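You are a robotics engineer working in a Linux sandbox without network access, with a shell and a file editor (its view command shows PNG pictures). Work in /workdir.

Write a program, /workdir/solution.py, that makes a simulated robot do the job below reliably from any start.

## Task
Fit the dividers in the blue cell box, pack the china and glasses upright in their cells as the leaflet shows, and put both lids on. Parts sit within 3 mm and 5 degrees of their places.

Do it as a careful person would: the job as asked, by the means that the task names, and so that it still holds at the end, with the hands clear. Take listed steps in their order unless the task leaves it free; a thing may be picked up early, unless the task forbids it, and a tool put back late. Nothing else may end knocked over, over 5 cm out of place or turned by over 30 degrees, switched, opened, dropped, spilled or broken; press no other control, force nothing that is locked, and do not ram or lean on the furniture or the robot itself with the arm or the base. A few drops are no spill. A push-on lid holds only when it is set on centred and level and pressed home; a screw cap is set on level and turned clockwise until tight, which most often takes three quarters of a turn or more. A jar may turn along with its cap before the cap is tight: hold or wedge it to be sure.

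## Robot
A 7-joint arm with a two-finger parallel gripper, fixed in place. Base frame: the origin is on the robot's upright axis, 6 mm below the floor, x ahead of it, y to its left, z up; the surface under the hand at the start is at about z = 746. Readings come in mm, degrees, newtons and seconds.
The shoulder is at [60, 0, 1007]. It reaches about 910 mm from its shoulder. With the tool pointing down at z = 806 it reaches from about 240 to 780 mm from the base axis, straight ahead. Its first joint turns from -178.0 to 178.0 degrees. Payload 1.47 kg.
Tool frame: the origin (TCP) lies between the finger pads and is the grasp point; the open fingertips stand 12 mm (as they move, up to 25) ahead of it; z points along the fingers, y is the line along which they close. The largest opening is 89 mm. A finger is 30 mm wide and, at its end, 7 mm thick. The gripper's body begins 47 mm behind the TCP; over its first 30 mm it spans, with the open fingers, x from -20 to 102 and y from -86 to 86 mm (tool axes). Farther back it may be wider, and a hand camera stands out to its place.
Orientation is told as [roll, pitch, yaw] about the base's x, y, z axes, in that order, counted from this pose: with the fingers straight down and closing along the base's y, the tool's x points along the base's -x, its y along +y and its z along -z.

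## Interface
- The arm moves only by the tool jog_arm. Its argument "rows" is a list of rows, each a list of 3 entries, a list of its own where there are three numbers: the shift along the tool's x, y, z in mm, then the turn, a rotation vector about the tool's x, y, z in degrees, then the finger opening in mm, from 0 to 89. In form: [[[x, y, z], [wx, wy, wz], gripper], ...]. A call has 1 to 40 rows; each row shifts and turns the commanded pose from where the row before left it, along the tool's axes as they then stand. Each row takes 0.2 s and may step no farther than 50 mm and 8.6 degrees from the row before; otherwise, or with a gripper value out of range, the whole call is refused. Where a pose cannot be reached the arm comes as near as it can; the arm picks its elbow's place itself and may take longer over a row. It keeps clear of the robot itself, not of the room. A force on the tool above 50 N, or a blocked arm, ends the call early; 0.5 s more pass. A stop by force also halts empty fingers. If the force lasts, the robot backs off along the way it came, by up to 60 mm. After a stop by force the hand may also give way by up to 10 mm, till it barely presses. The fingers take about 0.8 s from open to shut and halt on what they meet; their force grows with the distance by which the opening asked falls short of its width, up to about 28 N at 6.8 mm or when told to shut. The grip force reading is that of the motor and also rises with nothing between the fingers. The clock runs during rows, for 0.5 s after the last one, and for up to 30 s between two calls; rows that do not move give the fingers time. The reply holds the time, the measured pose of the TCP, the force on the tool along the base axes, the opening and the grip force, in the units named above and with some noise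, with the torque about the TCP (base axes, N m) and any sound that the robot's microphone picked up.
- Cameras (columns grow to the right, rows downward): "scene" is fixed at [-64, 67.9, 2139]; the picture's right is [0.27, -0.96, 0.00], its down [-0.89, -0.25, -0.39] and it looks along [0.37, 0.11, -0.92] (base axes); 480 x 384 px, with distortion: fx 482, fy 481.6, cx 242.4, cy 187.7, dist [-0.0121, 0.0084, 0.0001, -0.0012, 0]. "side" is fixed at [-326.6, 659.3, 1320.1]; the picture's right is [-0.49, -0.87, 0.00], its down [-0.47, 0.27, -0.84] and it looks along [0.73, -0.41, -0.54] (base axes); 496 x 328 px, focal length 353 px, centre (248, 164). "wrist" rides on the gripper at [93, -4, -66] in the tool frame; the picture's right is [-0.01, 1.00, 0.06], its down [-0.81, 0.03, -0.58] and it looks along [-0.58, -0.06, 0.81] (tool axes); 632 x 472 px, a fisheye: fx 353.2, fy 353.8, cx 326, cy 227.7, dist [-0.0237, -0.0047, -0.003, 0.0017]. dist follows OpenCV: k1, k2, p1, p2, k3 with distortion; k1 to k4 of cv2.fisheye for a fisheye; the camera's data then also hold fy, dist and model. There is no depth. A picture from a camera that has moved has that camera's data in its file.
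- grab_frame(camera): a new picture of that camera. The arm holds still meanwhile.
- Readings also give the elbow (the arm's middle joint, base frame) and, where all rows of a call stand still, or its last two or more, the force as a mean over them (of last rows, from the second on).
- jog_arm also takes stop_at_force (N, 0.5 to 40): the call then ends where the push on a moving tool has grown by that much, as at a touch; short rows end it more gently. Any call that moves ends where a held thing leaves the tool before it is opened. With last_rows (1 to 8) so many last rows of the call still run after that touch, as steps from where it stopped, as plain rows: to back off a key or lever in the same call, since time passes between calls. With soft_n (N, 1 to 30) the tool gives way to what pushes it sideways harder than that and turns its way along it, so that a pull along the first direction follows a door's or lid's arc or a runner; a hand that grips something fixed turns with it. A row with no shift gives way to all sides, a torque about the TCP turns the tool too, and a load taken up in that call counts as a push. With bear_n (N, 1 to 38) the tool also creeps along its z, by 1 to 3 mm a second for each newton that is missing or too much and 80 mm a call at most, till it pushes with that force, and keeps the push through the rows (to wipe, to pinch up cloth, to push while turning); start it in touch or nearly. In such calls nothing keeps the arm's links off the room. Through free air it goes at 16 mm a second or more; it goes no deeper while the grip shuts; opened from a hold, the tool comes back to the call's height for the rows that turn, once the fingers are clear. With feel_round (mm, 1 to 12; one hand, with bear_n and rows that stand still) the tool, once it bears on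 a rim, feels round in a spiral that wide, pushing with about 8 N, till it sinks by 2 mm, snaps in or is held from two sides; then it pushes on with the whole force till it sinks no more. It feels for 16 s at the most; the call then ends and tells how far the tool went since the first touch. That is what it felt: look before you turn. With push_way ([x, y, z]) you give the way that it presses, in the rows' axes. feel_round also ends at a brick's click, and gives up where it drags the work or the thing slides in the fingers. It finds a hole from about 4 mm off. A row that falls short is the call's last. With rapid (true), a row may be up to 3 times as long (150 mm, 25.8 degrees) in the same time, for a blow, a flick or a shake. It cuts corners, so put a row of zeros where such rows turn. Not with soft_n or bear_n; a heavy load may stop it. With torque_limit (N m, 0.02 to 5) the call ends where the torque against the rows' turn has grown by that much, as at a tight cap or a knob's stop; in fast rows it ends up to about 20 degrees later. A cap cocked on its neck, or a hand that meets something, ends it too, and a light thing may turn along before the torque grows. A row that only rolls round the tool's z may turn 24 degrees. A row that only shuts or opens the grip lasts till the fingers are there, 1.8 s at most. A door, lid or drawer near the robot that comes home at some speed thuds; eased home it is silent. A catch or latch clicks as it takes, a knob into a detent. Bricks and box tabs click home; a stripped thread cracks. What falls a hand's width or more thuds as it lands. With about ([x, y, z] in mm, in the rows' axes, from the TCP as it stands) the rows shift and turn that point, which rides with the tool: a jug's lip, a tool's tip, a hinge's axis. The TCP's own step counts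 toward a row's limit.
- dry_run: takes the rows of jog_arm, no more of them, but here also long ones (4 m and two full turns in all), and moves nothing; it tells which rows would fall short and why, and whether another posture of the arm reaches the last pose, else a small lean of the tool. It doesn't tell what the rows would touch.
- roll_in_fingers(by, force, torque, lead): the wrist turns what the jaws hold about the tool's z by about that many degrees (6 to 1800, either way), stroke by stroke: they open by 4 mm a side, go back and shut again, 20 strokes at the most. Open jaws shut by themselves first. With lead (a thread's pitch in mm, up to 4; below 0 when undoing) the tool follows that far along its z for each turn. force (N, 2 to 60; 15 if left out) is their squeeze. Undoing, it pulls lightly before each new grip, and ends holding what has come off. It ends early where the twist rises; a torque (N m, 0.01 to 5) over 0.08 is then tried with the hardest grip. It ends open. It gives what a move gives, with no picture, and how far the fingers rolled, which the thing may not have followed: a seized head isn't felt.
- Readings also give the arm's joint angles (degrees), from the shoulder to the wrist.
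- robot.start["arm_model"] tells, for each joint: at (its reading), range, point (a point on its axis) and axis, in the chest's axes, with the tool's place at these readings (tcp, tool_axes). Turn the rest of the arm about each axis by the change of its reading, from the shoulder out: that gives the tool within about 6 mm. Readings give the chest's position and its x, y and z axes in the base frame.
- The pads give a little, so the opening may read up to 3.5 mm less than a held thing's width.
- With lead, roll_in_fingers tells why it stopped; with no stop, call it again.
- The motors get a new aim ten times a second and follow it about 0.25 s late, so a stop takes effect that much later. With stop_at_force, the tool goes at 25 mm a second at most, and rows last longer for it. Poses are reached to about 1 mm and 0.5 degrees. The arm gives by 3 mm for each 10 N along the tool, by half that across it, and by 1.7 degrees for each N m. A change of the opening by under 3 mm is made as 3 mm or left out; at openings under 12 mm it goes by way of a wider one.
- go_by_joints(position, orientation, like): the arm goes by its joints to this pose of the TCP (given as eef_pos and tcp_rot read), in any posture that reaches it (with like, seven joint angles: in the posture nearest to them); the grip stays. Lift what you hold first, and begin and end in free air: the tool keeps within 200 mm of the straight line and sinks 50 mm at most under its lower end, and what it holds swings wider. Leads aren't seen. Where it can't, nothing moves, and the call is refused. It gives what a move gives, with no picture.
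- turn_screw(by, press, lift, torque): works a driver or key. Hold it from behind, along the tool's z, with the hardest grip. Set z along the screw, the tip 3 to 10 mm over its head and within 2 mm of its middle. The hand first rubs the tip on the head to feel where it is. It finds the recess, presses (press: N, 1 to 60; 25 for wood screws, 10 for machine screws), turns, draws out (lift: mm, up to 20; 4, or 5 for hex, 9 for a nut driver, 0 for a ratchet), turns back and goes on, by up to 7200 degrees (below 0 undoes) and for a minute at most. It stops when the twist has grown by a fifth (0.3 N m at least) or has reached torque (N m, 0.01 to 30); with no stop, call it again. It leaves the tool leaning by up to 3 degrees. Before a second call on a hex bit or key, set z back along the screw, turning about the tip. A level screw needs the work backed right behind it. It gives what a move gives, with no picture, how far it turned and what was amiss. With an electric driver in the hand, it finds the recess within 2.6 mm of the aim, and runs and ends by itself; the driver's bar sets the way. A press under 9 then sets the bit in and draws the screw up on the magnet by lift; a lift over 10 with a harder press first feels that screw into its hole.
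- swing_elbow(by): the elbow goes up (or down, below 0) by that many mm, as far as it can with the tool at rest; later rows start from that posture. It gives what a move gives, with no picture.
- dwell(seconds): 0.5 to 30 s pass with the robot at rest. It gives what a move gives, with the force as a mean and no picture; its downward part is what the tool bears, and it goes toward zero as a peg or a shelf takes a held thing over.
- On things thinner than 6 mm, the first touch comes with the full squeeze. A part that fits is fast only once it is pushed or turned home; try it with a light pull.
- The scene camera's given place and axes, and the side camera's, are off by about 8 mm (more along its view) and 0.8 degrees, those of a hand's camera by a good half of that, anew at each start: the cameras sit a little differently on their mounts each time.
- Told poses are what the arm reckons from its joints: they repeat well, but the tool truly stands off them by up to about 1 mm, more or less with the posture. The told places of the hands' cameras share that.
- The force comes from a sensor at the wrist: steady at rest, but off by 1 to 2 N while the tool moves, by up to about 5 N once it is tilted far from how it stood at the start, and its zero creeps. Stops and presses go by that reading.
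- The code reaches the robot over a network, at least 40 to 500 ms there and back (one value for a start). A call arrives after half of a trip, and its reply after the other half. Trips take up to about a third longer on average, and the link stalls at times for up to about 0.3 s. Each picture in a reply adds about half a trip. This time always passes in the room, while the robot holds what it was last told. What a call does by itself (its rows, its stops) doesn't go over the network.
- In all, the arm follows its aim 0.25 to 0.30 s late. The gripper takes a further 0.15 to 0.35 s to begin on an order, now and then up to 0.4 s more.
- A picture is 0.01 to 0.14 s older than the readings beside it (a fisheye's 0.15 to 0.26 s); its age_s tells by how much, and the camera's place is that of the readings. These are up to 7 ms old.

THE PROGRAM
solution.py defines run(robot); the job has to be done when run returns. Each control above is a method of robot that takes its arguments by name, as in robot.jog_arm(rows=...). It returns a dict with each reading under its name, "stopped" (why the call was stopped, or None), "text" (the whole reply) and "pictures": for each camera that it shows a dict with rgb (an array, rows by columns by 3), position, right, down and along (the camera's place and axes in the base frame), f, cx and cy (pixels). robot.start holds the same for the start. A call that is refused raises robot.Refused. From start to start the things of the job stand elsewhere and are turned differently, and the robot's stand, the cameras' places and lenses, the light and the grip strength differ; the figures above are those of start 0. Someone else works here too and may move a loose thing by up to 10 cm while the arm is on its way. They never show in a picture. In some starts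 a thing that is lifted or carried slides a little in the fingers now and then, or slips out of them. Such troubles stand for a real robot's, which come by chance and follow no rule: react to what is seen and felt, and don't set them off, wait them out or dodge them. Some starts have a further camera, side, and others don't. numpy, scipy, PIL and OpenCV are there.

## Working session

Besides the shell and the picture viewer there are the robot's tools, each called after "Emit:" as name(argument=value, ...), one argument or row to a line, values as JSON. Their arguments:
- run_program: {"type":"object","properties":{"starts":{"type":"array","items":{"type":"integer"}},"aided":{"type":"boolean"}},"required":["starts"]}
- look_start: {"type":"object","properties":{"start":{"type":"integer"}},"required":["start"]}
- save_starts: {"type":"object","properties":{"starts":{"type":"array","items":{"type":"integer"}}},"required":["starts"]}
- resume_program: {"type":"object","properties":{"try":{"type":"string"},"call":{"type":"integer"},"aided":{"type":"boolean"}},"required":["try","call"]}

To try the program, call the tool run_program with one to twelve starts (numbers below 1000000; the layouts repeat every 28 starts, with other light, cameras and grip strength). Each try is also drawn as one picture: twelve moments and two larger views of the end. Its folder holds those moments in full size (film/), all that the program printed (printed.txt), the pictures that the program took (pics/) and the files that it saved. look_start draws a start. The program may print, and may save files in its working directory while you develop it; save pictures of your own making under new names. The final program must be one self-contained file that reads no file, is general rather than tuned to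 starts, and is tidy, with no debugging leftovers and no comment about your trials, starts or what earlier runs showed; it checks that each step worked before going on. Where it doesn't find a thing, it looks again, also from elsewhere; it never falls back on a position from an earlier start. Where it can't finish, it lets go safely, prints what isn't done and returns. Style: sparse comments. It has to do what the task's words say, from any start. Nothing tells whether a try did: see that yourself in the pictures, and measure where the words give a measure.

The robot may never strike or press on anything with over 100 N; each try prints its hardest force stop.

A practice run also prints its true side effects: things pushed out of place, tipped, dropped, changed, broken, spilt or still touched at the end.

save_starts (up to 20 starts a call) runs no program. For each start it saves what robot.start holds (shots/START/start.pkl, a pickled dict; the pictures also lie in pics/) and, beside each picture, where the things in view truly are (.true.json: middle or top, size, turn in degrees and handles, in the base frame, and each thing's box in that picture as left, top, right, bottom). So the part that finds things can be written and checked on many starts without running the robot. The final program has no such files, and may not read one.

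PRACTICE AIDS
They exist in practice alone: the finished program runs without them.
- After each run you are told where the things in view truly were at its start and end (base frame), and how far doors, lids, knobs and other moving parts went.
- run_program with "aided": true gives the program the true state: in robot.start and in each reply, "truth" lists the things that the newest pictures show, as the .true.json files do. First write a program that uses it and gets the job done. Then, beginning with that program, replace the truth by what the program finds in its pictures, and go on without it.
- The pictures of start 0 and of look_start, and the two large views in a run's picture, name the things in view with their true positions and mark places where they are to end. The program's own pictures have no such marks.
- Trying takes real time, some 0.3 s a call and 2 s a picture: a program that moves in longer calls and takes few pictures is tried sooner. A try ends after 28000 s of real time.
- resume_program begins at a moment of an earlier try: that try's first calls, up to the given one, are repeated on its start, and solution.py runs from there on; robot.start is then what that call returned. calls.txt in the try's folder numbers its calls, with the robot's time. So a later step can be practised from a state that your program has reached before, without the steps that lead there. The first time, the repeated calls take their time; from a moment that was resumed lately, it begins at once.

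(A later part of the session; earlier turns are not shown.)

```bash
cd /workdir; head -120 runs/011_start0/log.txt
```

```text
#43 box [484.2 253.9 745.6] 156.28 1.00 [-1.6 3.4 -4.0 0.2 0.2 0.1] 0.89
#43 lid [835.3 113.3 745.6] -33.52 0.74
#43 missing []
#46 label 150 145 133.26 37.02
#55 divider short divider [663.9 -69.6 751.9] 150.38 0.74
#55 divider short divider [688.3 -26.3 752.2] 150.31 0.74
#55 divider long divider [676.2 -48.0 751.9] 150.38 0.63
#55 divider short divider [651.6 -91.5 751.3] 150.46 0.61
#55 divider long divider [715.2 4.6 746.5] 147.48 0.52
#55 divider short divider [715.0 -19.2 752.1] 150.31 0.08
#55 divider short divider [751.8 53.0 745.2] 144.71 0.06
#55 divider long divider [875.8 176.5 751.5] 99.00 0.03
#55 divider long divider [525.2 126.0 750.9] 156.17 0.02
#55 divider short divider [722.6 31.7 752.6] 145.95 0.01
#55 grip long divider 0.00 [655.1 0.4 795.2 147.1 0.0 0.0 0.0]
#58 sight long divider [715.3 5.2 746.5] [0.2 -0.6 0.0] 0.00 0.92 0.94
#62 closed 4.00 4.00 [0.4 0.5 48.0] [-0.1 0.1 0.0] [-0.2 0.1 -0.3]
#63 hold [0.4 -0.7 -0.3] [-0.0 0.0 0.0] 0.81 0.27 4.00 [-0.2 0.1 -0.3]
#65 hold [0.2 -0.3 -0.2] [0.0 -0.1 0.5] 0.69 0.27 4.00 [0.0 0.6 -0.6]
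#68 hold [0.2 -1.0 -0.0] [-0.0 0.2 0.0] 0.54 0.27 4.00 [0.1 0.2 -0.8]
#68 box [-0.6 0.3 0.3] -0.00 0.86 0.71
#70 hold [0.1 -1.3 -0.1] [-0.0 0.1 0.1] 0.53 0.27 4.00 [-0.1 0.2 -0.2]
#70 box [0.2 0.4 -0.0] -0.06 0.90 0.61
#72 lowered [0.4 0.7 1.3] [-0.8 -0.4 1.0] True
#77 box [-0.1 0.9 -0.0] 0.10 0.88 0.65
#77 grip long divider 58.16 [618.0 -4.5 800.6 334.8 0.0 0.0 0.0]
#80 sight long divider [676.1 -48.4 751.9] [-0.1 0.4 0.0] 0.02 0.92 0.94
#84 closed 4.00 4.00 [0.1 -0.2 48.6] [-0.2 0.2 179.8] [0.1 0.1 -0.2]
#85 hold [-0.5 0.1 -0.2] [-0.0 -0.1 0.1] 0.84 0.27 4.00 [0.1 0.1 -0.2]
#87 hold [-0.2 -0.7 0.4] [-0.0 -0.4 0.6] 0.55 0.27 4.00 [0.2 0.2 -0.7]
#90 hold [0.0 0.6 0.1] [0.0 -0.0 -0.0] 0.52 0.27 4.00 [0.2 0.2 -0.3]
#90 box [0.2 -0.3 -0.3] 0.07 0.93 0.65
#92 hold [-0.0 0.5 0.1] [0.0 -0.1 0.0] 0.53 0.27 4.00 [-0.1 0.0 -0.5]
#92 box [-0.5 0.3 0.1] 0.04 0.93 0.55
#94 lowered [0.0 0.3 1.5] [0.1 -0.1 -0.1] True
#99 box [0.1 -0.5 -0.2] -0.12 0.94 0.66
#99 grip short divider 0.00 [628.8 -2.4 800.9 152.7 0.0 0.0 -0.0]
#102 sight short divider [688.5 -25.7 752.2] [0.2 -0.6 0.0] -0.01 0.75 1.00
#106 closed 4.00 4.00 [-0.0 0.1 47.5] [0.1 -0.1 0.1] [-0.1 0.1 -0.2]
#107 hold [0.1 -0.7 -0.3] [0.0 -0.3 0.2] 0.77 0.32 4.00 [-0.1 0.1 -0.2]
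#109 hold [0.6 -0.2 -0.0] [-0.0 0.1 0.2] 0.68 0.30 4.00 [0.1 -0.2 -0.5]
#112 hold [0.2 -1.0 -0.0] [-0.0 0.0 0.3] 0.56 0.30 4.00 [0.1 0.1 -0.3]
#112 box [0.6 -0.4 0.4] -0.00 0.93 0.85
#114 hold [0.4 -0.5 -0.2] [-0.0 -0.1 0.2] 0.69 0.30 4.00 [-0.1 0.2 -0.2]
#114 box [0.0 -0.1 -0.0] -0.03 0.92 0.77
#116 lowered [1.2 0.2 1.4] [-0.1 0.0 -0.1] True
#121 box [0.4 0.3 0.1] 0.08 0.92 0.80
#121 grip short divider 27.93 [598.6 -8.8 800.0 159.3 0.0 0.0 0.0]
#124 sight short divider [651.4 -91.0 751.3] [0.4 -0.3 0.0] -0.16 0.72 1.00
#128 closed 4.00 4.00 [-0.4 -0.2 48.0] [0.0 -0.1 -0.3] [-0.0 -0.0 -0.1]
#129 hold [0.6 0.0 -0.0] [0.0 0.1 -0.3] 0.72 0.30 4.00 [-0.0 -0.0 -0.1]
#131 hold [0.9 0.2 -0.5] [-0.0 -0.3 -0.2] 0.87 0.30 4.00 [0.1 0.2 -0.3]
#134 hold [0.9 -0.1 -0.1] [-0.0 0.1 -0.4] 0.61 0.30 4.00 [0.1 0.1 -0.2]
#134 box [0.1 -0.2 0.2] -0.04 0.90 0.90
#136 hold [0.7 -0.2 -0.3] [0.0 -0.2 -0.3] 0.75 0.30 4.00 [0.3 0.2 -0.1]
#136 box [-0.2 0.1 0.3] 0.07 0.93 0.66
#138 lowered [1.1 0.4 0.1] [-0.3 -0.4 0.2] True
#143 box [0.5 0.3 -0.2] 0.04 0.89 0.82
#143 grip short divider 0.00 [607.8 -6.6 800.6 157.0 0.0 0.0 -0.0]
#146 sight short divider [663.6 -69.4 751.9] [0.4 -0.0 0.0] -0.08 0.77 1.00
#150 closed 4.00 4.00 [-0.3 -0.1 48.6] [0.0 -0.2 -0.1] [-0.0 0.1 -0.3]
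#151 hold [0.1 -0.3 -0.0] [0.0 0.0 -0.0] 0.70 0.32 4.00 [-0.0 0.1 -0.3]
#153 hold [0.1 0.1 -0.2] [-0.0 -0.1 -0.2] 0.72 0.32 4.00 [-0.1 0.1 -0.6]
#156 hold [0.2 -0.2 -0.2] [0.0 -0.2 0.1] 0.69 0.32 4.00 [-0.1 0.0 -0.1]
#156 box [0.1 -0.4 -1.0] -0.00 0.92 0.82
#158 hold [0.2 -0.3 -0.3] [0.0 -0.2 -0.3] 0.73 0.32 4.00 [0.0 0.1 -0.4]
#158 box [-0.0 -0.0 0.6] -0.02 0.92 0.71
#160 lowered [0.2 -0.1 1.1] [-0.7 -0.6 1.0] True
#165 box [0.4 0.0 -0.4] -0.11 0.92 0.89
#165 grip glass 0.00 [639.8 56.7 826.0 180.0 0.0 0.0 0.0]
#168 sight glass [411.7 534.5 746.0] [0.0 0.0 0.4] 0.00 0.60 1.00
#172 closed 36.00 35.16 [0.0 0.1 80.8] [0.1 -0.0 0.0] [0.1 0.1 -0.1]
#173 hold [0.0 -0.4 1.2] [0.3 -0.7 -0.0] 0.60 0.72 36.00 [0.1 0.1 -0.1]
#175 hold [-1.0 1.4 -0.1] [0.2 0.1 0.0] 0.60 0.72 36.00 [-0.1 -0.3 -0.8]
#178 hold [0.7 -1.1 -0.5] [-0.1 0.2 -0.0] 0.63 0.73 36.00 [0.0 0.0 -0.7]
#178 box [-0.2 0.9 0.8] -0.07 0.90 0.75
#180 hold [0.1 0.3 0.2] [0.1 -0.2 0.0] 0.60 0.73 36.00 [0.0 0.5 -0.4]
#180 box [0.2 0.1 0.2] -0.04 0.91 0.51
#182 lowered [0.5 0.5 1.3] [0.1 0.1 0.2] True
#187 box [0.1 -0.1 0.0] 0.02 0.89 0.60
#187 placed [-0.6 -0.1 0.8] 0.49
#187 grip glass 0.00 [605.5 48.0 826.0 180.0 0.0 0.0 -0.0]
#190 sight glass [464.2 450.1 745.9] [0.7 -0.5 0.4] 0.00 0.62 1.00
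#194 closed 36.00 35.16 [0.8 -0.3 81.1] [0.0 0.0 0.1] [0.1 -0.1 -0.1]
#195 hold [-0.4 0.7 1.1] [0.6 -0.6 -0.0] 0.61 0.72 36.00 [0.1 -0.1 -0.1]
#197 hold [-0.2 0.0 1.7] [-0.3 0.1 -0.0] 0.61 0.71 36.00 [0.3 0.2 -0.9]
#200 hold [0.5 -0.0 -2.6] [-1.0 0.9 0.0] 0.59 0.75 36.00 [0.2 0.2 -0.8]
#200 box [-0.3 0.1 -0.2] 0.03 0.88 0.59
#202 hold [0.3 0.2 -0.7] [0.2 0.0 0.0] 0.62 0.76 36.00 [0.2 -0.4 -0.4]
#202 box [-0.1 -0.0 0.0] -0.02 0.87 0.47
#204 lowered [-0.7 -0.7 0.0] [0.2 -0.2 0.4] True
#209 box [0.2 -0.2 -0.2] 0.03 0.86 0.61
#209 placed [-0.0 1.2 0.6] 0.53
#209 grip glass 0.75 [390.6 89.4 826.0 210.0 0.0 0.0 -0.0]
#213 sight glass [64.7 390.6 746.1] [0.1 0.3 0.5] 0.00 0.63 1.00
#217 closed 36.00 35.16 [0.2 0.0 81.3] [-0.1 0.1 -0.2] [-0.1 0.0 -0.1]
#218 hold [-0.2 -0.1 0.9] [0.0 -0.6 0.0] 0.62 0.72 36.00 [-0.1 0.0 -0.1]
#220 hold [0.3 -0.2 -0.4] [-0.2 0.1 -0.0] 0.56 0.72 36.00 [0.2 -0.3 -0.6]
#223 hold [0.6 0.5 -1.2] [-0.8 0.8 -0.0] 0.57 0.76 36.00 [0.1 0.0 -0.6]
#223 box [-0.1 -0.1 -0.0] -0.04 0.85 0.62
#225 hold [-0.2 -0.0 0.2] [0.1 0.2 0.0] 0.65 0.76 36.00 [0.1 0.0 -0.8]
#225 box [0.0 0.1 -0.1] 0.04 0.82 0.68
#227 lowered [0.1 -0.8 0.6] [-0.1 0.0 0.4] True
#232 box [-0.2 0.1 -0.1] 0.04 0.79 0.68
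#232 placed [-0.6 0.4 0.4] 0.39
#232 grip glass 0.00 [375.4 80.9 826.0 180.0 0.0 0.0 -0.0]
#235 sight glass [119.5 370.6 745.9] [0.0 0.4 0.3] 0.00 0.63 1.00
#239 closed 34.70 35.16 [-0.9 -0.8 80.9] [0.3 -0.4 -0.0] [0.1 -0.0 -0.1]
#240 hold [-1.0 -0.2 2.0] [-0.1 -0.7 -0.0] 0.63 0.69 34.70 [0.1 -0.0 -0.1]
#242 hold [0.8 -0.1 -1.4] [-0.1 0.1 -0.0] 0.63 0.69 34.70 [0.1 0.0 -0.9]
#246 hold [-0.3 0.1 0.4] [-0.2 0.2 0.0] 0.60 0.70 34.70 [0.0 -0.1 -0.8]
#246 box [0.5 -0.0 -0.0] -0.11 0.84 0.71
#248 hold [0.6 0.1 -1.5] [-1.0 0.7 0.0] 0.61 0.72 34.70 [0.4 0.1 -0.8]
#248 box [-0.2 0.2 0.1] 0.05 0.87 0.45
#250 lowered [0.5 -0.0 0.4] [0.5 0.0 0.1] True
#255 box [0.3 1.2 1.0] 0.08 0.82 0.42
#255 placed [-1.3 1.3 0.7] 0.60
#255 grip egg cup 0.00 [695.7 69.3 817.1 180.0 0.0 0.0 0.0]
#258 sight egg cup [305.7 649.6 745.3] [1.2 0.5 -0.2] 0.00 0.80 1.00
#262 closed 40.00 40.36 [-0.9 0.2 71.8] [-0.1 -0.0 -0.1] [0.2 -0.1 -0.3]
```

View /workdir/runs/011_start0/film.png

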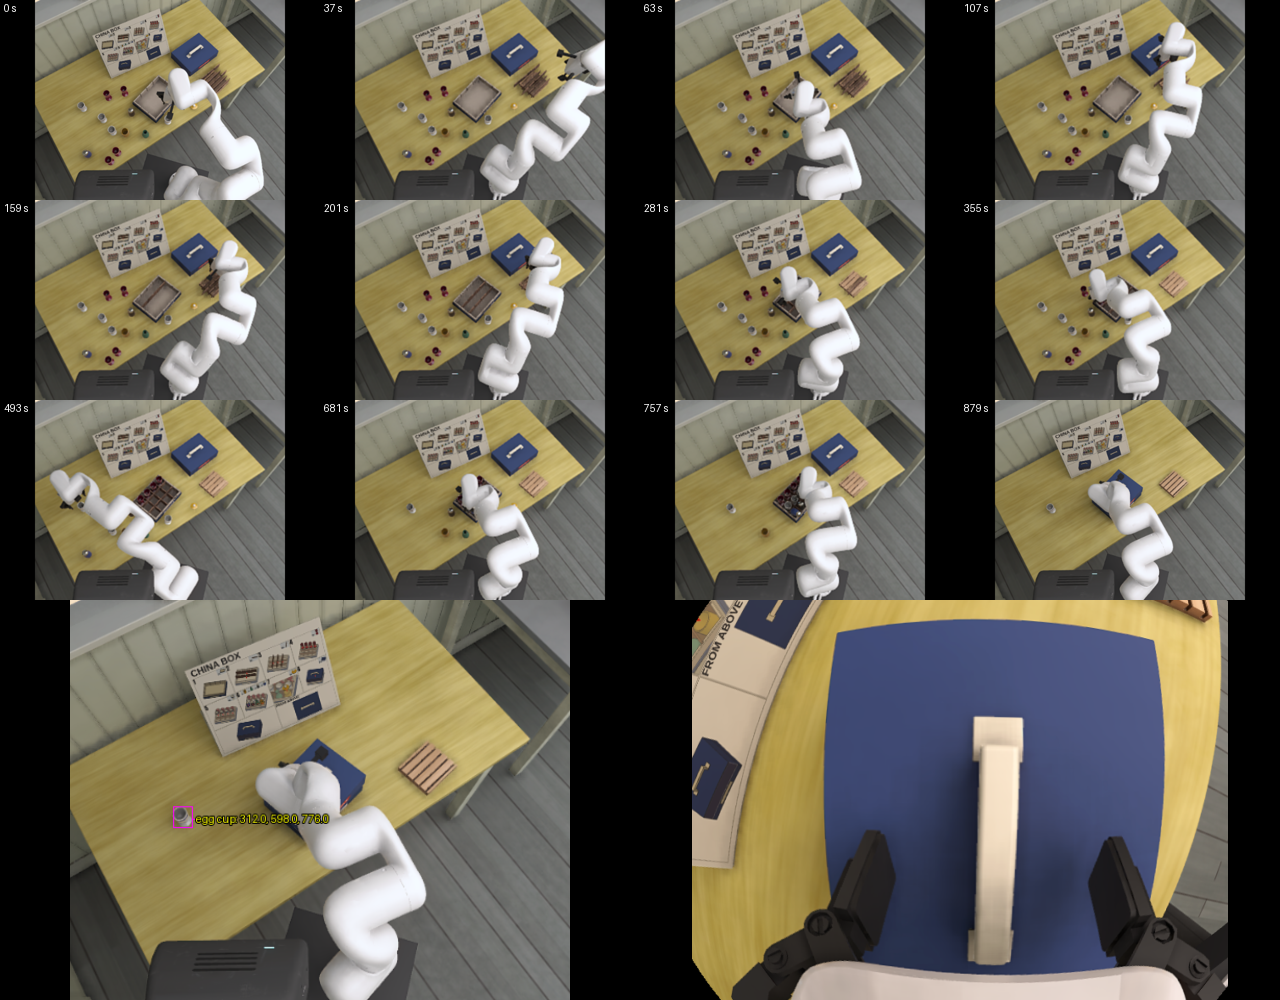

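```bash
cd /workdir && ls && wc -l parts/*.py && cat parts/70_pack.py
```

```text
build.sh
dbg_run.py
dbg_snap.py
dbg_tail.py
dv.py
extra.json
ld.py
lib.py
mk.sh
mont.py
parts
pics
runs
shots
show.py
solution.py
src
start0
t1.py
t10.py
t11.py
t12.py
t13.py
t14.py
t15.py
t2.py
t3.py
t4.py
t5.py
t6.py
t7.py
t8.py
t9.py
tr.py
v
  100 parts/00_head.py
   50 parts/05_hand.py
  183 parts/10_view.py
  222 parts/20_shapes.py
  238 parts/30_find.py
  139 parts/50_arm.py
  206 parts/60_job.py
  161 parts/70_pack.py
 1299 total
class Above:
    """The part of a shape's outline that lies over a height."""

    def __init__(self, shape, z):
        self.shape, self.z = shape, z

    def edges(self, eye):
        edges = self.shape.edges(eye)
        return edges[edges.points[:, 2] > self.z]


class Packer(Bench):
    def goal(self, seat):
        return self.box.pose @ Pose(seat.p * self.scale, seat.R)

    def unhidden(self, view, thing):
        """The view without the china that may stand in front of the thing."""
        distance = np.inf if not isinstance(thing.shape, Turned) else apart(view.pose.p, thing.pose.p)
        return view.without(self.cloud(other) for other in self.things if other is not thing and (
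            other is self.held or isinstance(other.shape, Turned) and apart(view.pose.p, other.pose.p) < min(distance - 5, 300)))

    def choose_grip(self, thing, goal):
        arm, shape = self.arm, thing.shape
        clouds = self.neighbours(thing, thing.pose.p)
        best = np.inf, None
        for cost, hand in sorted(shape.grips(thing.pose, self.scale, bearing(thing.pose.p - arm.shoulder)), key=lambda o: o[0]):
            grip = hand.inverse() @ thing.pose
            if cost < best[0] and arm.reaches(self.raised(hand, grip, shape), hand):
                cost += self.crowding(hand, shape.width * self.scale + GAPE, clouds)
                if cost < best[0] and (isinstance(shape, Turned) or self.choose_turn(thing, grip, goal) is not None):
                    best = cost, hand
        return best

    def choose_turn(self, thing, grip, goal):
        clouds = self.neighbours(thing, goal.p)
        options = []
        for angle in thing.shape.turns:
            hand = goal.nudged([0, 0, 0, 0, 0, angle]) @ grip.inverse()
            cost = self.crowding(hand, self.release_gap(thing), clouds) + abs(self.arm.polar(hand)[3] - 180) / 30
            options.append((cost, angle, hand))
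        for cost, angle, hand in sorted(options, key=lambda option: option[0]):
            if cost < np.inf and self.arm.reaches(hand, self.raised(hand, grip, thing.shape)):
                return angle
        return None

    def release_gap(self, thing):
        return max(thing.shape.width * self.scale + 6, 14)

    def sight(self, thing, view):
        view = self.unhidden(view, thing)
        give = [4, 4, 1, 0, 0, 0] if isinstance(thing.shape, Turned) else [1, 3, 0, 0, 0, 1]
        found = fit([view], thing.shape, thing.pose, self.scale, give, (5, 4, 3, 2, 2))
        note("sight", thing.shape.name, found.pose.p, thing.pose.local(found.pose.p), found.pose.yaw - thing.pose.yaw, found.quality, found.seen)
        thing.pose = found.pose

    def pick(self, thing, goal):
        arm, shape = self.arm, thing.shape
        cost, hand = self.choose_grip(thing, goal)
        if hand is None:
            raise Trouble(f"the {shape.name} cannot be gripped where it is")
        note("grip", shape.name, cost, arm.polar(hand))
        if isinstance(shape, Turned):
            thing.pose = Pose(thing.pose.p, yawed(hand_yaw(hand)))
        grip = hand.inverse() @ thing.pose
        self.sight(thing, self.look_from(self.raised(hand)))
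        hand = thing.pose @ grip.inverse()
        arm.move(self.raised(hand), opening=shape.width * self.scale + GAPE, rest=4)
        arm.move(hand, step=5, stop_at_force=5)
        arm.look()
        arm.fingers(0)
        self.held, self.grip = thing, arm.pose.inverse() @ thing.pose
        note("closed", arm.gap, shape.width * self.scale, self.grip.p, turn_of(self.grip.R @ HAND_DOWN), arm.force)
        self.check_hold(arm.look())
        arm.move(arm.aim.shifted(UP * 25), self.raised(arm.aim, self.grip, shape), step=20)
        self.check_hold(arm.look())

    def check_hold(self, view):
        thing = self.held
        pose = self.arm.pose @ self.grip
        give = [4, 2, 4, 2, 5, 0] if isinstance(thing.shape, Turned) else [2, 2, 2, 0, 2, 2]
        found = fit([view], thing.shape, pose, self.scale, give, (8, 6, 4, 3, 2, 2))
        note("hold", pose.local(found.pose.p), turn_of(pose.R.T @ found.pose.R), found.quality, found.seen, self.arm.gap, self.arm.force)
        if isinstance(thing.shape, Turned):
            self.grip = self.arm.pose.inverse() @ found.pose

    def check_box(self, view):
        box = self.box
        found = fit([self.unhidden(view, box)], box.shape, box.pose, self.scale, [4, 4, 1, 0, 0, 2], (7, 5, 3, 2, 2))
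        note("box", box.pose.local(found.pose.p), found.pose.yaw - box.pose.yaw, found.quality, found.seen)
        box.pose = found.pose

    def lower(self, target, force):
        arm = self.arm
        arm.move(target.shifted(-UP * 6), step=3, stop_at_force=force)
        note("lowered", arm.pose.p - target.p, arm.force, bool(arm.stopped))
        return arm.pose.p[2] - target.p[2]

    def let_go(self):
        arm, thing = self.arm, self.held
        thing.pose = arm.pose @ self.grip
        arm.fingers(self.release_gap(thing))
        self.held = None
        arm.move(arm.aim.shifted(UP * 25), self.raised(arm.aim), step=15)

    def free_spot(self, thing):
        plan = self.whole_plan(5)
        room = cv2.distanceTransform((self.open_table(plan) & plan.inside(self.corners, 0)).astype(np.uint8), cv2.DIST_L2, 5) * plan.cell
        radius = norm((plan.points - self.arm.shoulder)[..., :2])
        score = np.minimum(room, 75) - np.maximum(abs(radius - 570) - 70, 0) - norm(plan.points - thing.pose.p) / 50
        return plan.points[np.unravel_index(np.argmax(score), score.shape)]

    def set_down(self, thing):
        goal = Pose(self.free_spot(thing), np.eye(3))
        angle = self.choose_turn(thing, self.grip, goal)
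        goal = goal.nudged([0, 0, 0, 0, 0, angle])
        self.travel((goal @ self.grip.inverse()).shifted(UP * 15))
        self.check_hold(self.arm.look())
        self.lower(goal @ self.grip.inverse(), 3)
        self.let_go()
        thing.pose = goal

    def place(self, thing, seat, angle):
        arm, shape = self.arm, thing.shape
        seat = seat.nudged([0, 0, 0, 0, 0, angle])
        self.travel(self.raised(self.goal(seat) @ self.grip.inverse(), self.grip, shape))
        entry = UP * (max(Box.height - seat.p[2], 6) * self.scale + 7)
        for _ in range(2):
            view = arm.look()
            self.check_hold(view)
            self.check_box(view)
            target = self.goal(seat) @ self.grip.inverse()
            arm.move(target.shifted(entry), step=20, rest=1)
        self.lower(target, 3 if isinstance(shape, Turned) else 10)
        arm.look()
        self.let_go()
        thing.packed = True
        self.box.shape.open_grooves = False
        arm.fingers(89)
        view = arm.look()
        self.check_box(view)
        if isinstance(shape, Turned):
            found = fit([self.unhidden(view, thing)], Above(shape, Box.height - 3 - seat.p[2]), self.goal(seat), self.scale, [4, 4, 1, 0, 0, 0])
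            note("placed", self.goal(seat).local(found.pose.p), found.quality)
        thing.pose = self.goal(seat)

    def pack(self, shape, seat):
        loose = [thing for thing in self.things if thing.shape is shape and not thing.packed]
        thing = min(loose, key=lambda thing: self.choose_grip(thing, self.goal(seat))[0])
        for _ in range(3):
            self.pick(thing, self.goal(seat))
            angle = self.choose_turn(thing, self.grip, self.goal(seat))
            if angle is not None:
                return self.place(thing, seat, angle)
            self.set_down(thing)


def run(robot):
    packer = Packer(robot)
    packer.survey()
    for shape, seat in STEPS:
        packer.pack(shape, seat)
```

```bash
cd /workdir && cat parts/00_head.py parts/05_hand.py parts/10_view.py parts/20_shapes.py
```

```text
"""Packs the china box: dividers, glasses, egg cups, cruets, pot lid, box lid."""
import copy
import functools
import itertools
from dataclasses import dataclass, replace

import cv2
import numpy as np
from scipy import ndimage
from scipy.spatial.transform import Rotation

UP = np.array([0.0, 0.0, 1.0])
HAND_DOWN = np.diag([-1.0, 1.0, -1.0])
ROUGH_TABLE = 742.0


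# ---------------------------------------------------------------- geometry

def turn(vector):
    return Rotation.from_rotvec(np.array(vector, float), degrees=True).as_matrix()


def turn_of(matrix):
    return Rotation.from_matrix(matrix).as_rotvec(degrees=True)


def yawed(angle):
    c, s = np.cos(np.radians(angle)), np.sin(np.radians(angle))
    return np.array([[c, -s, 0.0], [s, c, 0.0], [0.0, 0.0, 1.0]])


def heading(angle):
    return yawed(angle)[:, 0]


def bearing(vector):
    return float(np.degrees(np.arctan2(vector[1], vector[0])))


def wrap(angle, period=360.0):
    return (angle + period / 2) % period - period / 2


def norm(vectors):
    return np.linalg.norm(vectors, axis=-1)


def unit(vectors):
    return vectors / (norm(vectors)[..., None] + 1e-12)


def at_height(point, z):
    return np.array([point[0], point[1], z], float)


def apart(a, b):
    return float(np.hypot(a[0] - b[0], a[1] - b[1]))


def hand_axes(yaw, pitch=0.0):
    """The camera looks along yaw; a positive pitch swings the fingers toward its side."""
    return yawed(yaw) @ turn([0, pitch, 0]) @ HAND_DOWN


def hand_yaw(pose):
    return bearing(pose.R[:, 1]) - 90


@dataclass
class Pose:
    p: np.ndarray
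    R: np.ndarray

    def __call__(self, points):
        return np.asarray(points, float) @ self.R.T + self.p

    def __matmul__(self, other):
        return Pose(self(other.p), self.R @ other.R)

    def local(self, points):
        return (np.asarray(points, float) - self.p) @ self.R

    def inverse(self):
        return Pose(-self.p @ self.R, self.R.T)

    def shifted(self, by):
        return Pose(self.p + by, self.R)

    def nudged(self, step):
        return self @ Pose(np.asarray(step[:3], float), turn(step[3:6]))

    @property
    def yaw(self):
        return bearing(self.R[:, 0])

    @property
    def tilt(self):
        return float(np.degrees(np.arccos(np.clip(self.R[2, 2], -1, 1))))


# ---------------------------------------------------------------- the hand

GAPE = 13.0


def block_points(low, high, step):
    axes = [np.linspace(a, b, int(np.ceil((b - a) / step)) + 1) for a, b in zip(low, high)]
    return np.stack(np.meshgrid(*axes), -1).reshape(-1, 3)


def tip_reach(gap):
    return float(np.sqrt(55.0 ** 2 - (gap / 2 - 9) ** 2) - 29.8)


def finger_blocks(gap):
    """The fingers as boxes in the tool frame: tip, shank and linkage on either side."""
    tip, inner = tip_reach(gap), gap / 2
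    blocks = []
    for half_width, near, far, back, front in ((15, inner, inner + 7.2, tip - 17, tip),
                                               (15, inner, inner + 10, tip - 40, tip - 17),
                                               (19, inner, inner + 20, tip - 54, tip - 40),
                                               (19, inner, inner * 0.7 + 55, -90, tip - 54)):
        blocks.append((np.array([-half_width, near, back]), np.array([half_width, far, front])))
        blocks.append((np.array([-half_width, -far, back]), np.array([half_width, -near, front])))
    return blocks


def hand_blocks(gap):
    return finger_blocks(gap) + [(np.array([-25, -50, -77]), np.array([108, 50, -45])),
                                 (np.array([-50, -55, -220]), np.array([120, 55, -77]))]


def distance_to(blocks, points):
    low, high = np.array(blocks).transpose(1, 0, 2)[:, :, None]
    return float(np.min(norm(points - np.clip(points, low, high)), initial=99.0))


def lowest(hand, gap):
    return min(hand(np.where(hand.R[2] > 0, low, high))[2] for low, high in hand_blocks(gap))


def kept_over(hand, gap, z):
    return hand.shifted(UP * max(0.0, z - lowest(hand, gap)))


def pinch(point, R, depth, width):
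    """The hand's pose with that point between the pads, depth behind their tips."""
    return Pose(point + R[:, 2] * (depth - tip_reach(width)), R)


# ---------------------------------------------------------------- pictures

class View:
    """A picture with its camera. mount is the shared correction of the told camera pose."""

    def __init__(self, picture, mount=None, hand=None, gap=89.0):
        self.rgb = np.ascontiguousarray(picture["rgb"]).astype(np.float32)
        axes = np.array([picture[k] for k in ("right", "down", "along")], float).T
        self.told = Pose(np.array(picture["position"], float), turn(turn_of(axes)))
        self.focal = np.array([picture["f"], picture.get("fy", picture["f"])], float)
        self.centre = np.array([picture["cx"], picture["cy"]], float)
        self.fisheye = picture.get("model") == "fisheye"
        self.dist = np.array(picture.get("dist", np.zeros(5)), float)
        self.hand, self.gap = hand, gap
        self.remount(np.zeros(6) if mount is None else mount)
        red, green, blue = np.moveaxis(cv2.GaussianBlur(self.rgb, (0, 0), 0.7), -1, 0)
        self.tones = np.dstack([(red + green + blue) / 3, 1.5 * (red - green),
                                1.2 * ((red + green) / 2 - blue)])
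        self.clear = np.zeros(self.rgb.shape[:2], np.float32)
        if hand is not None:
            self.mask_gripper()

    def remount(self, mount):
        self.pose = self.told.nudged(mount)

    def mask_gripper(self):
        self.clear[2:-2, 2:-2] = 1
        black = (cv2.blur(self.rgb.max(axis=2), (3, 3)) < 9).astype(np.uint8)
        _, labels = cv2.connectedComponents(black)
        corners = [k for k in labels[[0, 0, -1, -1], [0, -1, 0, -1]] if k]
        self.clear[cv2.dilate(np.isin(labels, corners).astype(np.uint8), np.ones((13, 13))) > 0] = 0
        for low, high in finger_blocks(self.gap) + [(np.array([-40, -60, -90]), np.array([30, 60, -45]))]:
            self.hide(self.hand(block_points(low - 1.5, high + 1.5, 12)))

    def hide(self, points):
        hull = cv2.convexHull(self.project(points).round().astype(np.int32))
        cv2.fillConvexPoly(self.clear, hull, 0.0)

    def without(self, clouds):
        view = copy.copy(self)
        view.clear = self.clear.copy()
        for cloud in clouds:
            view.hide(cloud)
        return view

    def project(self, points):
        x, y, z = np.moveaxis(self.pose.local(points), -1, 0)
        k = self.dist
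        if self.fisheye:
            r = np.hypot(x, y) + 1e-9
            t = np.arctan2(r, z)
            t2 = t * t
            gain = t * (1 + t2 * (k[0] + t2 * (k[1] + t2 * (k[2] + t2 * k[3])))) / r
        else:
            z = np.maximum(z, 1.0)
            r2 = np.minimum((x * x + y * y) / (z * z), 2.0)
            gain = (1 + r2 * (k[0] + r2 * k[1])) / z
        return np.stack([x * gain, y * gain], -1) * self.focal + self.centre

    def sees(self, points):
        return sample(self.clear, self.project(points)) > 0.99


def sample(image, pixels):
    flat = np.asarray(pixels, np.float32).reshape(-1, 2)
    padded = np.concatenate([flat, np.zeros((1024 - len(flat) % 1024, 2), np.float32)])
    values = cv2.remap(image, padded.reshape(-1, 1024, 2), None, cv2.INTER_LINEAR)
    return values.reshape(len(padded), -1)[:len(flat)].reshape(np.shape(pixels)[:-1] + image.shape[2:])


# ---------------------------------------------------------------- fitting outlines

STEP, FALLING, RISING, DARK_LINE = range(4)


@dataclass
class Edges:
    """Points on an outline, with the way along it, the way across it and the look expected."""
    points: np.ndarray
    along: np.ndarray
    across: np.ndarray
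    look: np.ndarray

    def __getitem__(self, keep):
        return Edges(self.points[keep], self.along[keep], self.across[keep], self.look[keep])

    def __len__(self):
        return len(self.points)


def join(edges):
    return Edges(*[np.concatenate([getattr(e, name) for e in edges])
                   for name in ("points", "along", "across", "look")])


def line(a, b, across, look=STEP, step=4.0):
    a, b = np.array(a, float), np.array(b, float)
    n = max(2, int(norm(b - a) / step) + 1)
    return Edges(np.linspace(a, b, n), np.tile(unit(b - a), (n, 1)),
                 np.tile(np.array(across, float), (n, 1)), np.full(n, look))


def trace(view, edges, pose, scale, reach):
    """Looks across each model point for its edge: pixels, normals, strengths, and which are in view."""
    points = pose(edges.points * scale)
    pixels = view.project(points)
    along = unit(view.project(points + edges.along @ pose.R.T) - pixels)
    normals = along[:, ::-1] * [1, -1]
    side = np.sum((view.project(points + edges.across @ pose.R.T) - pixels) * normals, -1)
    normals *= np.where(side < 0, -1, 1)[:, None]
    offsets = np.arange(-reach - 4, reach + 4.1, 0.5)
    grid = pixels[:, None] + offsets[:, None] * normals[:, None]
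    profile = sum(sample(view.tones, grid + k * along[:, None]) for k in (-1.5, 0, 1.5)) / 3
    slope = profile[:, 10:-6] - profile[:, 6:-10]
    grey = profile[..., 0]
    valley = np.minimum(grey[:, 16:], grey[:, :-16]) - (grey[:, 6:-10] + grey[:, 8:-8] + grey[:, 10:-6]) / 3
    size = norm(slope)
    response = np.choose(edges.look[:, None], [size, size * (slope[..., 0] < 0), size * (slope[..., 0] > 0),
                                               np.maximum(valley, 0)])
    clear = sample(view.clear, grid[:, 8:-8]) > 0.99
    response = response * clear / (grey.mean(1, keepdims=True) + 25)
    offsets = offsets[8:-8]
    peaks = np.zeros_like(response)
    inner = response[:, 1:-1]
    peaks[:, 1:-1] = inner * ((inner >= response[:, 2:]) & (inner >= response[:, :-2])
                              & clear[:, 2:] & clear[:, :-2])
    best = np.argmax(np.sqrt(peaks) * np.exp(-0.5 * (offsets / reach) ** 2), 1).clip(1, len(offsets) - 2)
    rows = np.arange(len(best))
    before, top, after = (response[rows, best + k] for k in (-1, 0, 1))
    shift = offsets[best] + np.clip(0.25 * (after - before) / (2 * top - before - after + 1e-9), -0.25, 0.25)
    strength = np.clip((peaks[rows, best] - 0.015) / 0.06, 0, 1)
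    visible = clear[:, len(offsets) // 2]
    return pixels + shift[:, None] * normals, normals, strength * visible, visible


@dataclass
class Fit:
    pose: Pose
    scale: float
    mount: np.ndarray
    quality: float
    seen: float


def fit(views, shape, pose, scale, give, reaches=(8, 5, 3, 2, 2), stretch=0.0, mount=None):
    """Moves a shape onto its edges in the views.

    give holds how far each of the pose's six parts may go, in the shape's own axes. With stretch the
    scale is fitted too, and with mount the camera's seat. quality is the share of the outline found.
    """
    sigma = np.r_[give, stretch, np.zeros(6) if mount is None else [5, 5, 8, 0.5, 0.5, 0.5]]
    free = np.flatnonzero(sigma)
    state = np.r_[np.zeros(7), np.zeros(6) if mount is None else mount]

    def placed(state):
        if mount is not None:
            for view in views:
                view.remount(state[7:])
        return pose.nudged(state), scale + state[6]

    def misses(state):
        at, size = placed(state)
        return np.concatenate([np.sum((view.project(at(edges.points * size)) - pixels) * normals, -1)
                               for view, edges, (pixels, normals, _, _) in zip(views, outlines, traces)])

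    for reach in reaches:
        at, size = placed(state)
        outlines = [shape.edges(at.local(view.pose.p) / size) for view in views]
        traces = [trace(view, edges, at, size, reach) for view, edges in zip(views, outlines)]
        strength = np.concatenate([t[2] for t in traces])
        miss = misses(state)
        slopes = np.array([(misses(state + 1e-3 * sigma * np.eye(13)[k]) - miss) * 1e3 for k in free]).T
        step = np.zeros(len(free))
        for width in np.array([0.6, 0.45, 0.35, 0.3, 0.25]) * reach:
            weighted = slopes.T * (strength / (1 + ((miss + slopes @ step) / width) ** 2) ** 2)
            step = -np.linalg.solve(weighted @ slopes + 2 * np.eye(len(free)),
                                    weighted @ miss + 2 * state[free] / sigma[free])
        state[free] += step * sigma[free]
    visible = np.concatenate([t[3] for t in traces])
    found = np.sum(strength * np.exp(-0.5 * misses(state) ** 2))
    return Fit(*placed(state), state[7:], float(found / max(visible.sum(), 20)), float(visible.mean()))


# ---------------------------------------------------------------- the kit, in mm at scale 1

PITCH = 54.0
RACK_FLOOR = 6.0
SIDES = (-1, 1)


def rim_sides(half, z, margin):
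    """The four sides of a level rectangle: ends and outward way of each."""
    for axis in (0, 1):
        for sign in SIDES:
            out, along = sign * np.eye(3)[axis], np.eye(3)[1 - axis] * (half[1 - axis] - margin)
            middle = out * half[axis] + UP * z
            yield middle - along, middle + along, out


class Box:
    """x runs along the labelled front, y to the back."""
    name = "box"
    outer, inner, half = (113.45, 86.45), (105.85, 78.9), (116.7, 89.7)
    height, shoulder, floor = 46.5, 26.0, 4.0

    def __init__(self, open_grooves=True):
        self.open_grooves = open_grooves

    def edges(self, eye):
        parts = []
        for a, b, out in rim_sides(self.outer, self.height, 4):
            lean = (eye - a) @ out / (eye[2] - a[2])
            if lean < -0.22:
                parts.append(line(a, b, out))
            elif lean < -0.02:
                parts.append(line(a, b, out, FALLING))
            elif lean > 0.15:
                parts.append(line(at_height(a, self.shoulder), at_height(b, self.shoulder), out, FALLING))
        for a, b, out in rim_sides(self.inner, self.height - 1, 4):
            lean = (eye - a) @ out / (eye[2] - a[2])
            if lean < 0.4:
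                parts.append(line(a, b, out, RISING))
            if lean < -0.25 and self.open_grooves:
                along = unit(b - a)
                for place in (-0.5, 0.5) if out[0] else (-1, 0, 1):
                    top = (a + b) / 2 + along * place * PITCH
                    parts.append(line(top - 8 * UP, top - 34 * UP, along, DARK_LINE))
        return join(parts)

    def hull(self):
        rims = (self.inner, self.height), (self.outer, self.height), (self.half, self.shoulder), (self.half, 0)
        return np.concatenate([line(a, b, out, step=6).points for half, z in rims for a, b, out in rim_sides(half, z, 0)])


class Lid:
    """x runs along the handle."""
    name = "box lid"
    half, height = (116.7, 89.7), 58.0
    width, turns = 16.0, (0,)
    bar, bar_bottom, bar_top = (48.0, 8.0), 76.0, 84.0
    foot = (65.0, 12.0)

    def edges(self, eye):
        parts = []
        for a, b, out in rim_sides(self.half, self.height, 4):
            z = 0 if (eye - a) @ out > 0 else self.height
            parts.append(line(at_height(a, z), at_height(b, z), out))
        for a, b, out in rim_sides(self.bar, self.bar_top, 8):
            if out[1]:
                z = self.bar_bottom + 1 if (eye - a) @ out > 0 else self.bar_top - 1
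                parts.append(line(at_height(a, z), at_height(b, z), out, FALLING))
        for a, b, out in rim_sides(self.foot, self.height + 0.7, 2):
            if out[0] and (a - eye) @ out < 0.4 * (eye[2] - a[2]):
                parts.append(line(a, b, out, FALLING, 1.5))
                for sign in SIDES:
                    corner = (a + b) / 2 + [0, sign * self.foot[1], 0]
                    parts.append(line(corner - 2 * out, corner - 12 * out, [0, sign, 0], FALLING, 2))
        return join(parts)

    def hull(self):
        rims = [(self.half, z) for z in (0, 30, self.height)] + [(self.bar, self.bar_top), ((80, 50), self.height)]
        return np.concatenate([line(a, b, out, step=6).points for half, z in rims for a, b, out in rim_sides(half, z, 0)])

    def grips(self, pose, scale, azimuth):
        middle = pose(UP * (self.bar_bottom + self.bar_top) / 2 * scale)
        for flip, pitch, roll in itertools.product((0, 180), range(0, 41, 8), range(-30, 31, 6)):
            hand = pinch(middle, hand_axes(pose.yaw + flip, pitch) @ turn([roll, 0, 0]), 13, self.width * scale)
            yield pitch + 3 * abs(roll), kept_over(hand, self.width * scale + GAPE, pose.p[2] + self.height * scale + 4)


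class Divider:
    """x runs along it; notches are the slots that open upward."""
    height, taper = 42.0, (3.5, 10.0)
    width, turns = 4.0, (0, 180)

    def __init__(self, name, length, holds, notches=()):
        self.name, self.end, self.holds, self.notches = name, length / 2, holds, notches
        self.half = (self.end, self.width / 2)

    def top(self, eye):
        end = self.end - self.taper[0]
        stops = sorted([-end, end] + [x + 4 * sign for x in self.notches for sign in SIDES])
        return join([line([a + 2, y, self.height], [b - 2, y, self.height], [0, y, 0],
                          FALLING if y * eye[1] > 0.2 * eye[2] else STEP)
                     for a, b in zip(stops[::2], stops[1::2]) for y in (-2, 2)])

    def ends(self, eye):
        """The edges that tell its place lengthwise."""
        (dx, dz), near = self.taper, 2 * np.sign(eye[1]) * np.eye(3)[1]
        across = np.array([0, 0.8, 0])
        parts = []
        for sign in SIDES:
            corners = np.array([[0, 0, self.height], [self.end - dx, 0, self.height], [self.end, 0, self.height - dz],
                                [self.end, 0, dz], [self.end - dx, 0, 0]]) * [sign, 1, 1]
            outs = sign * unit(np.cross(np.diff(corners, axis=0), [0, 1, 0]))
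            shown = np.sum((eye - corners[1:]) * outs, 1) > 0
            for k in (1, 2, 3):
                if shown[k - 1] and not shown[k]:
                    parts.append(line(corners[k] - across, corners[k] + across, outs[k - 1] + outs[k], step=0.7))
                if abs(eye[1]) > 0.2 * eye[2]:
                    parts.append(line(corners[k] + near, corners[k + 1] + near, outs[k], step=3)[1:-1])
            for x in self.notches:
                mouth = np.array([x + 4 * sign, 0, self.height])
                parts.append(line(mouth - across, mouth + across, [-sign, 0, 0], FALLING))
        return join(parts)

    def edges(self, eye):
        return join([self.top(eye), self.ends(eye)])

    def hull(self):
        return block_points((-self.end, -2, 0), (self.end, 2, self.height), 9)

    def grips(self, pose, scale, azimuth):
        for flip, x, pitch in itertools.product((0, 180), self.holds, range(0, 33, 8)):
            point = pose(np.array([x, 0, self.height]) * scale)
            yield pitch + abs(x) / 2, pinch(point, hand_axes(pose.yaw + flip, pitch), 18, self.width)


@dataclass(eq=False)
class Turned:
    """A piece turned about z.

    profile and circles hold (radius, height) pairs: its outline, and the circles by which it is spotted.
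    red and yellow bound its tint at the height belly. The fingertips go down to the height hold.
    """
    name: str
    profile: list
    circles: list
    belly: float
    red: tuple
    yellow: tuple
    hold: float
    mouth: float = 0.0
    rings: tuple = ()
    turns = range(0, 360, 15)

    def __post_init__(self):
        self.profile = np.array(self.profile, float)
        self.height, self.half = self.profile[-1, 1], (self.profile[:, 0].max(),) * 2
        self.width = 2 * self.radius(np.linspace(self.hold + 2, self.height, 20)).max()

    def radius(self, z):
        return np.interp(z, self.profile[:, 1], self.profile[:, 0], left=-1, right=-1)

    def _pierces(self, points, eye, distances):
        path = points[:, None] + unit(eye - points)[:, None] * distances[:, None]
        return (norm(path[..., :2]) < self.radius(path[..., 2]) - 0.1).any(1)

    @staticmethod
    def _circle(radius, z):
        angles = np.linspace(0, 2 * np.pi, int(radius * 3) + 8, endpoint=False)
        out = np.c_[np.cos(angles), np.sin(angles), 0 * angles]
        return Edges(out * radius + UP * z, np.cross(UP, out), out, np.full(len(out), STEP))

    def edges(self, eye):
        parts = [self._circle(r, z) for r, z in self.profile[:-1]]
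        distance, facing = np.hypot(eye[0], eye[1]) + 1e-6, bearing(eye)
        for (r0, z0), (r1, z1) in zip(self.profile, self.profile[1:]):
            cosine = (r0 + (r1 - r0) / (z1 - z0) * (eye[2] - z0)) / distance
            if abs(cosine) < 1 and z1 - z0 > 2.5:
                for sign in SIDES:
                    out = heading(facing + sign * np.degrees(np.arccos(cosine)))
                    parts.append(line(out * r0 + UP * z0, out * r1 + UP * z1, out, step=2.5)[1:])
        steps = np.r_[0.7, 1.5, 3, 5, np.arange(8, 80, 4)]
        outline = join(parts)
        outline = outline[~self._pierces(outline.points, eye, np.r_[steps, -steps])]
        rings = [self._circle(self.radius(z), z) for z in (*self.rings, self.height)]
        if self.mouth and eye[2] > self.height:
            rings.append(self._circle(self.mouth, self.height))
            rings[-1].look[:] = RISING
        rings = join(rings)
        return join([outline, rings[~self._pierces(rings.points, eye, steps)]])

    def hull(self):
        return np.concatenate([self._circle(self.radius(z), z).points[::2]
                               for z in np.linspace(0, self.height, int(self.height / 6) + 2)])

    def grips(self, pose, scale, azimuth):
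        depth, width = (self.height - self.hold) * scale, self.width * scale
        for twist, pitch in itertools.product(range(45, 316, 15), range(0, 57, 8)):
            if pitch == 0 or abs(twist - 180) <= 45:
                hand = pinch(pose(UP * self.height * scale), hand_axes(azimuth + twist, pitch), depth, width)
                yield pitch + abs(twist - 180) / 40, kept_over(hand, width, pose.p[2] + 11.5 * scale)


LID = Lid()
LONG = Divider("long divider", 219.4, holds=(0, -27, 27, -54, 54), notches=(-PITCH, 0, PITCH))
SHORT = Divider("short divider", 165.6, holds=(0, -52, 52))
GLASS = Turned("glass", [(19.3, 0), (19.3, 1.5), (6, 4), (3.6, 7), (3.6, 31), (7, 35), (13, 41), (16.5, 54), (17.6, 74)],
               circles=[(19.3, 4), (17, 74)], belly=55, red=(0.35, 3), yellow=(-1.2, 0.45), hold=56, mouth=16)
EGG_CUP = Turned("egg cup", [(19.3, 0), (19.3, 1.5), (9, 5), (7.5, 8), (7.5, 17), (11, 22), (16, 29), (19, 42), (20.2, 60.5)],
                 circles=[(19.3, 4), (19, 59)], belly=42, red=(-0.13, 0.07), yellow=(-0.18, 0.04), hold=47.5,
                 mouth=17.8, rings=(49, 55))
SALT = Turned("salt shaker", [(19, 0), (20, 3), (19, 26), (14.6, 47), (14.8, 61.5), (8, 69.5)],
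              circles=[(20, 4), (19, 24), (14.8, 59)], belly=18, red=(-0.5, 0.15), yellow=(-1.2, -0.12), hold=49,
              rings=(47, 61.5))
PEPPER = replace(SALT, name="pepper shaker", red=(-0.06, 0.24), yellow=(-0.03, 0.4))
VASE = Turned("vase", [(14, 0), (19.7, 13), (19, 29), (9.5, 49), (9.3, 67), (12, 74.5)],
              circles=[(19.3, 24), (10.5, 74)], belly=25, red=(-3, -0.17), yellow=(-0.1, 0.6), hold=57, mouth=9)
POT = Turned("pot", [(18, 0), (20, 3), (20, 56.5)],
             circles=[(20, 4), (18.5, 59)], belly=30, red=(0, 0.55), yellow=(0.35, 3), hold=46.5, mouth=17.5)
POT_LID = Turned("pot lid", [(16.5, 0), (16.5, 5.4), (20.3, 5.5), (20.3, 7.5), (4.5, 11.5), (4.5, 13.5), (7, 19.5), (7, 22.5), (5.5, 24.3)],
                 circles=[(20.3, 4), (7, 24)], belly=7, red=(-0.12, 0.45), yellow=(0.08, 3), hold=13.5)
```

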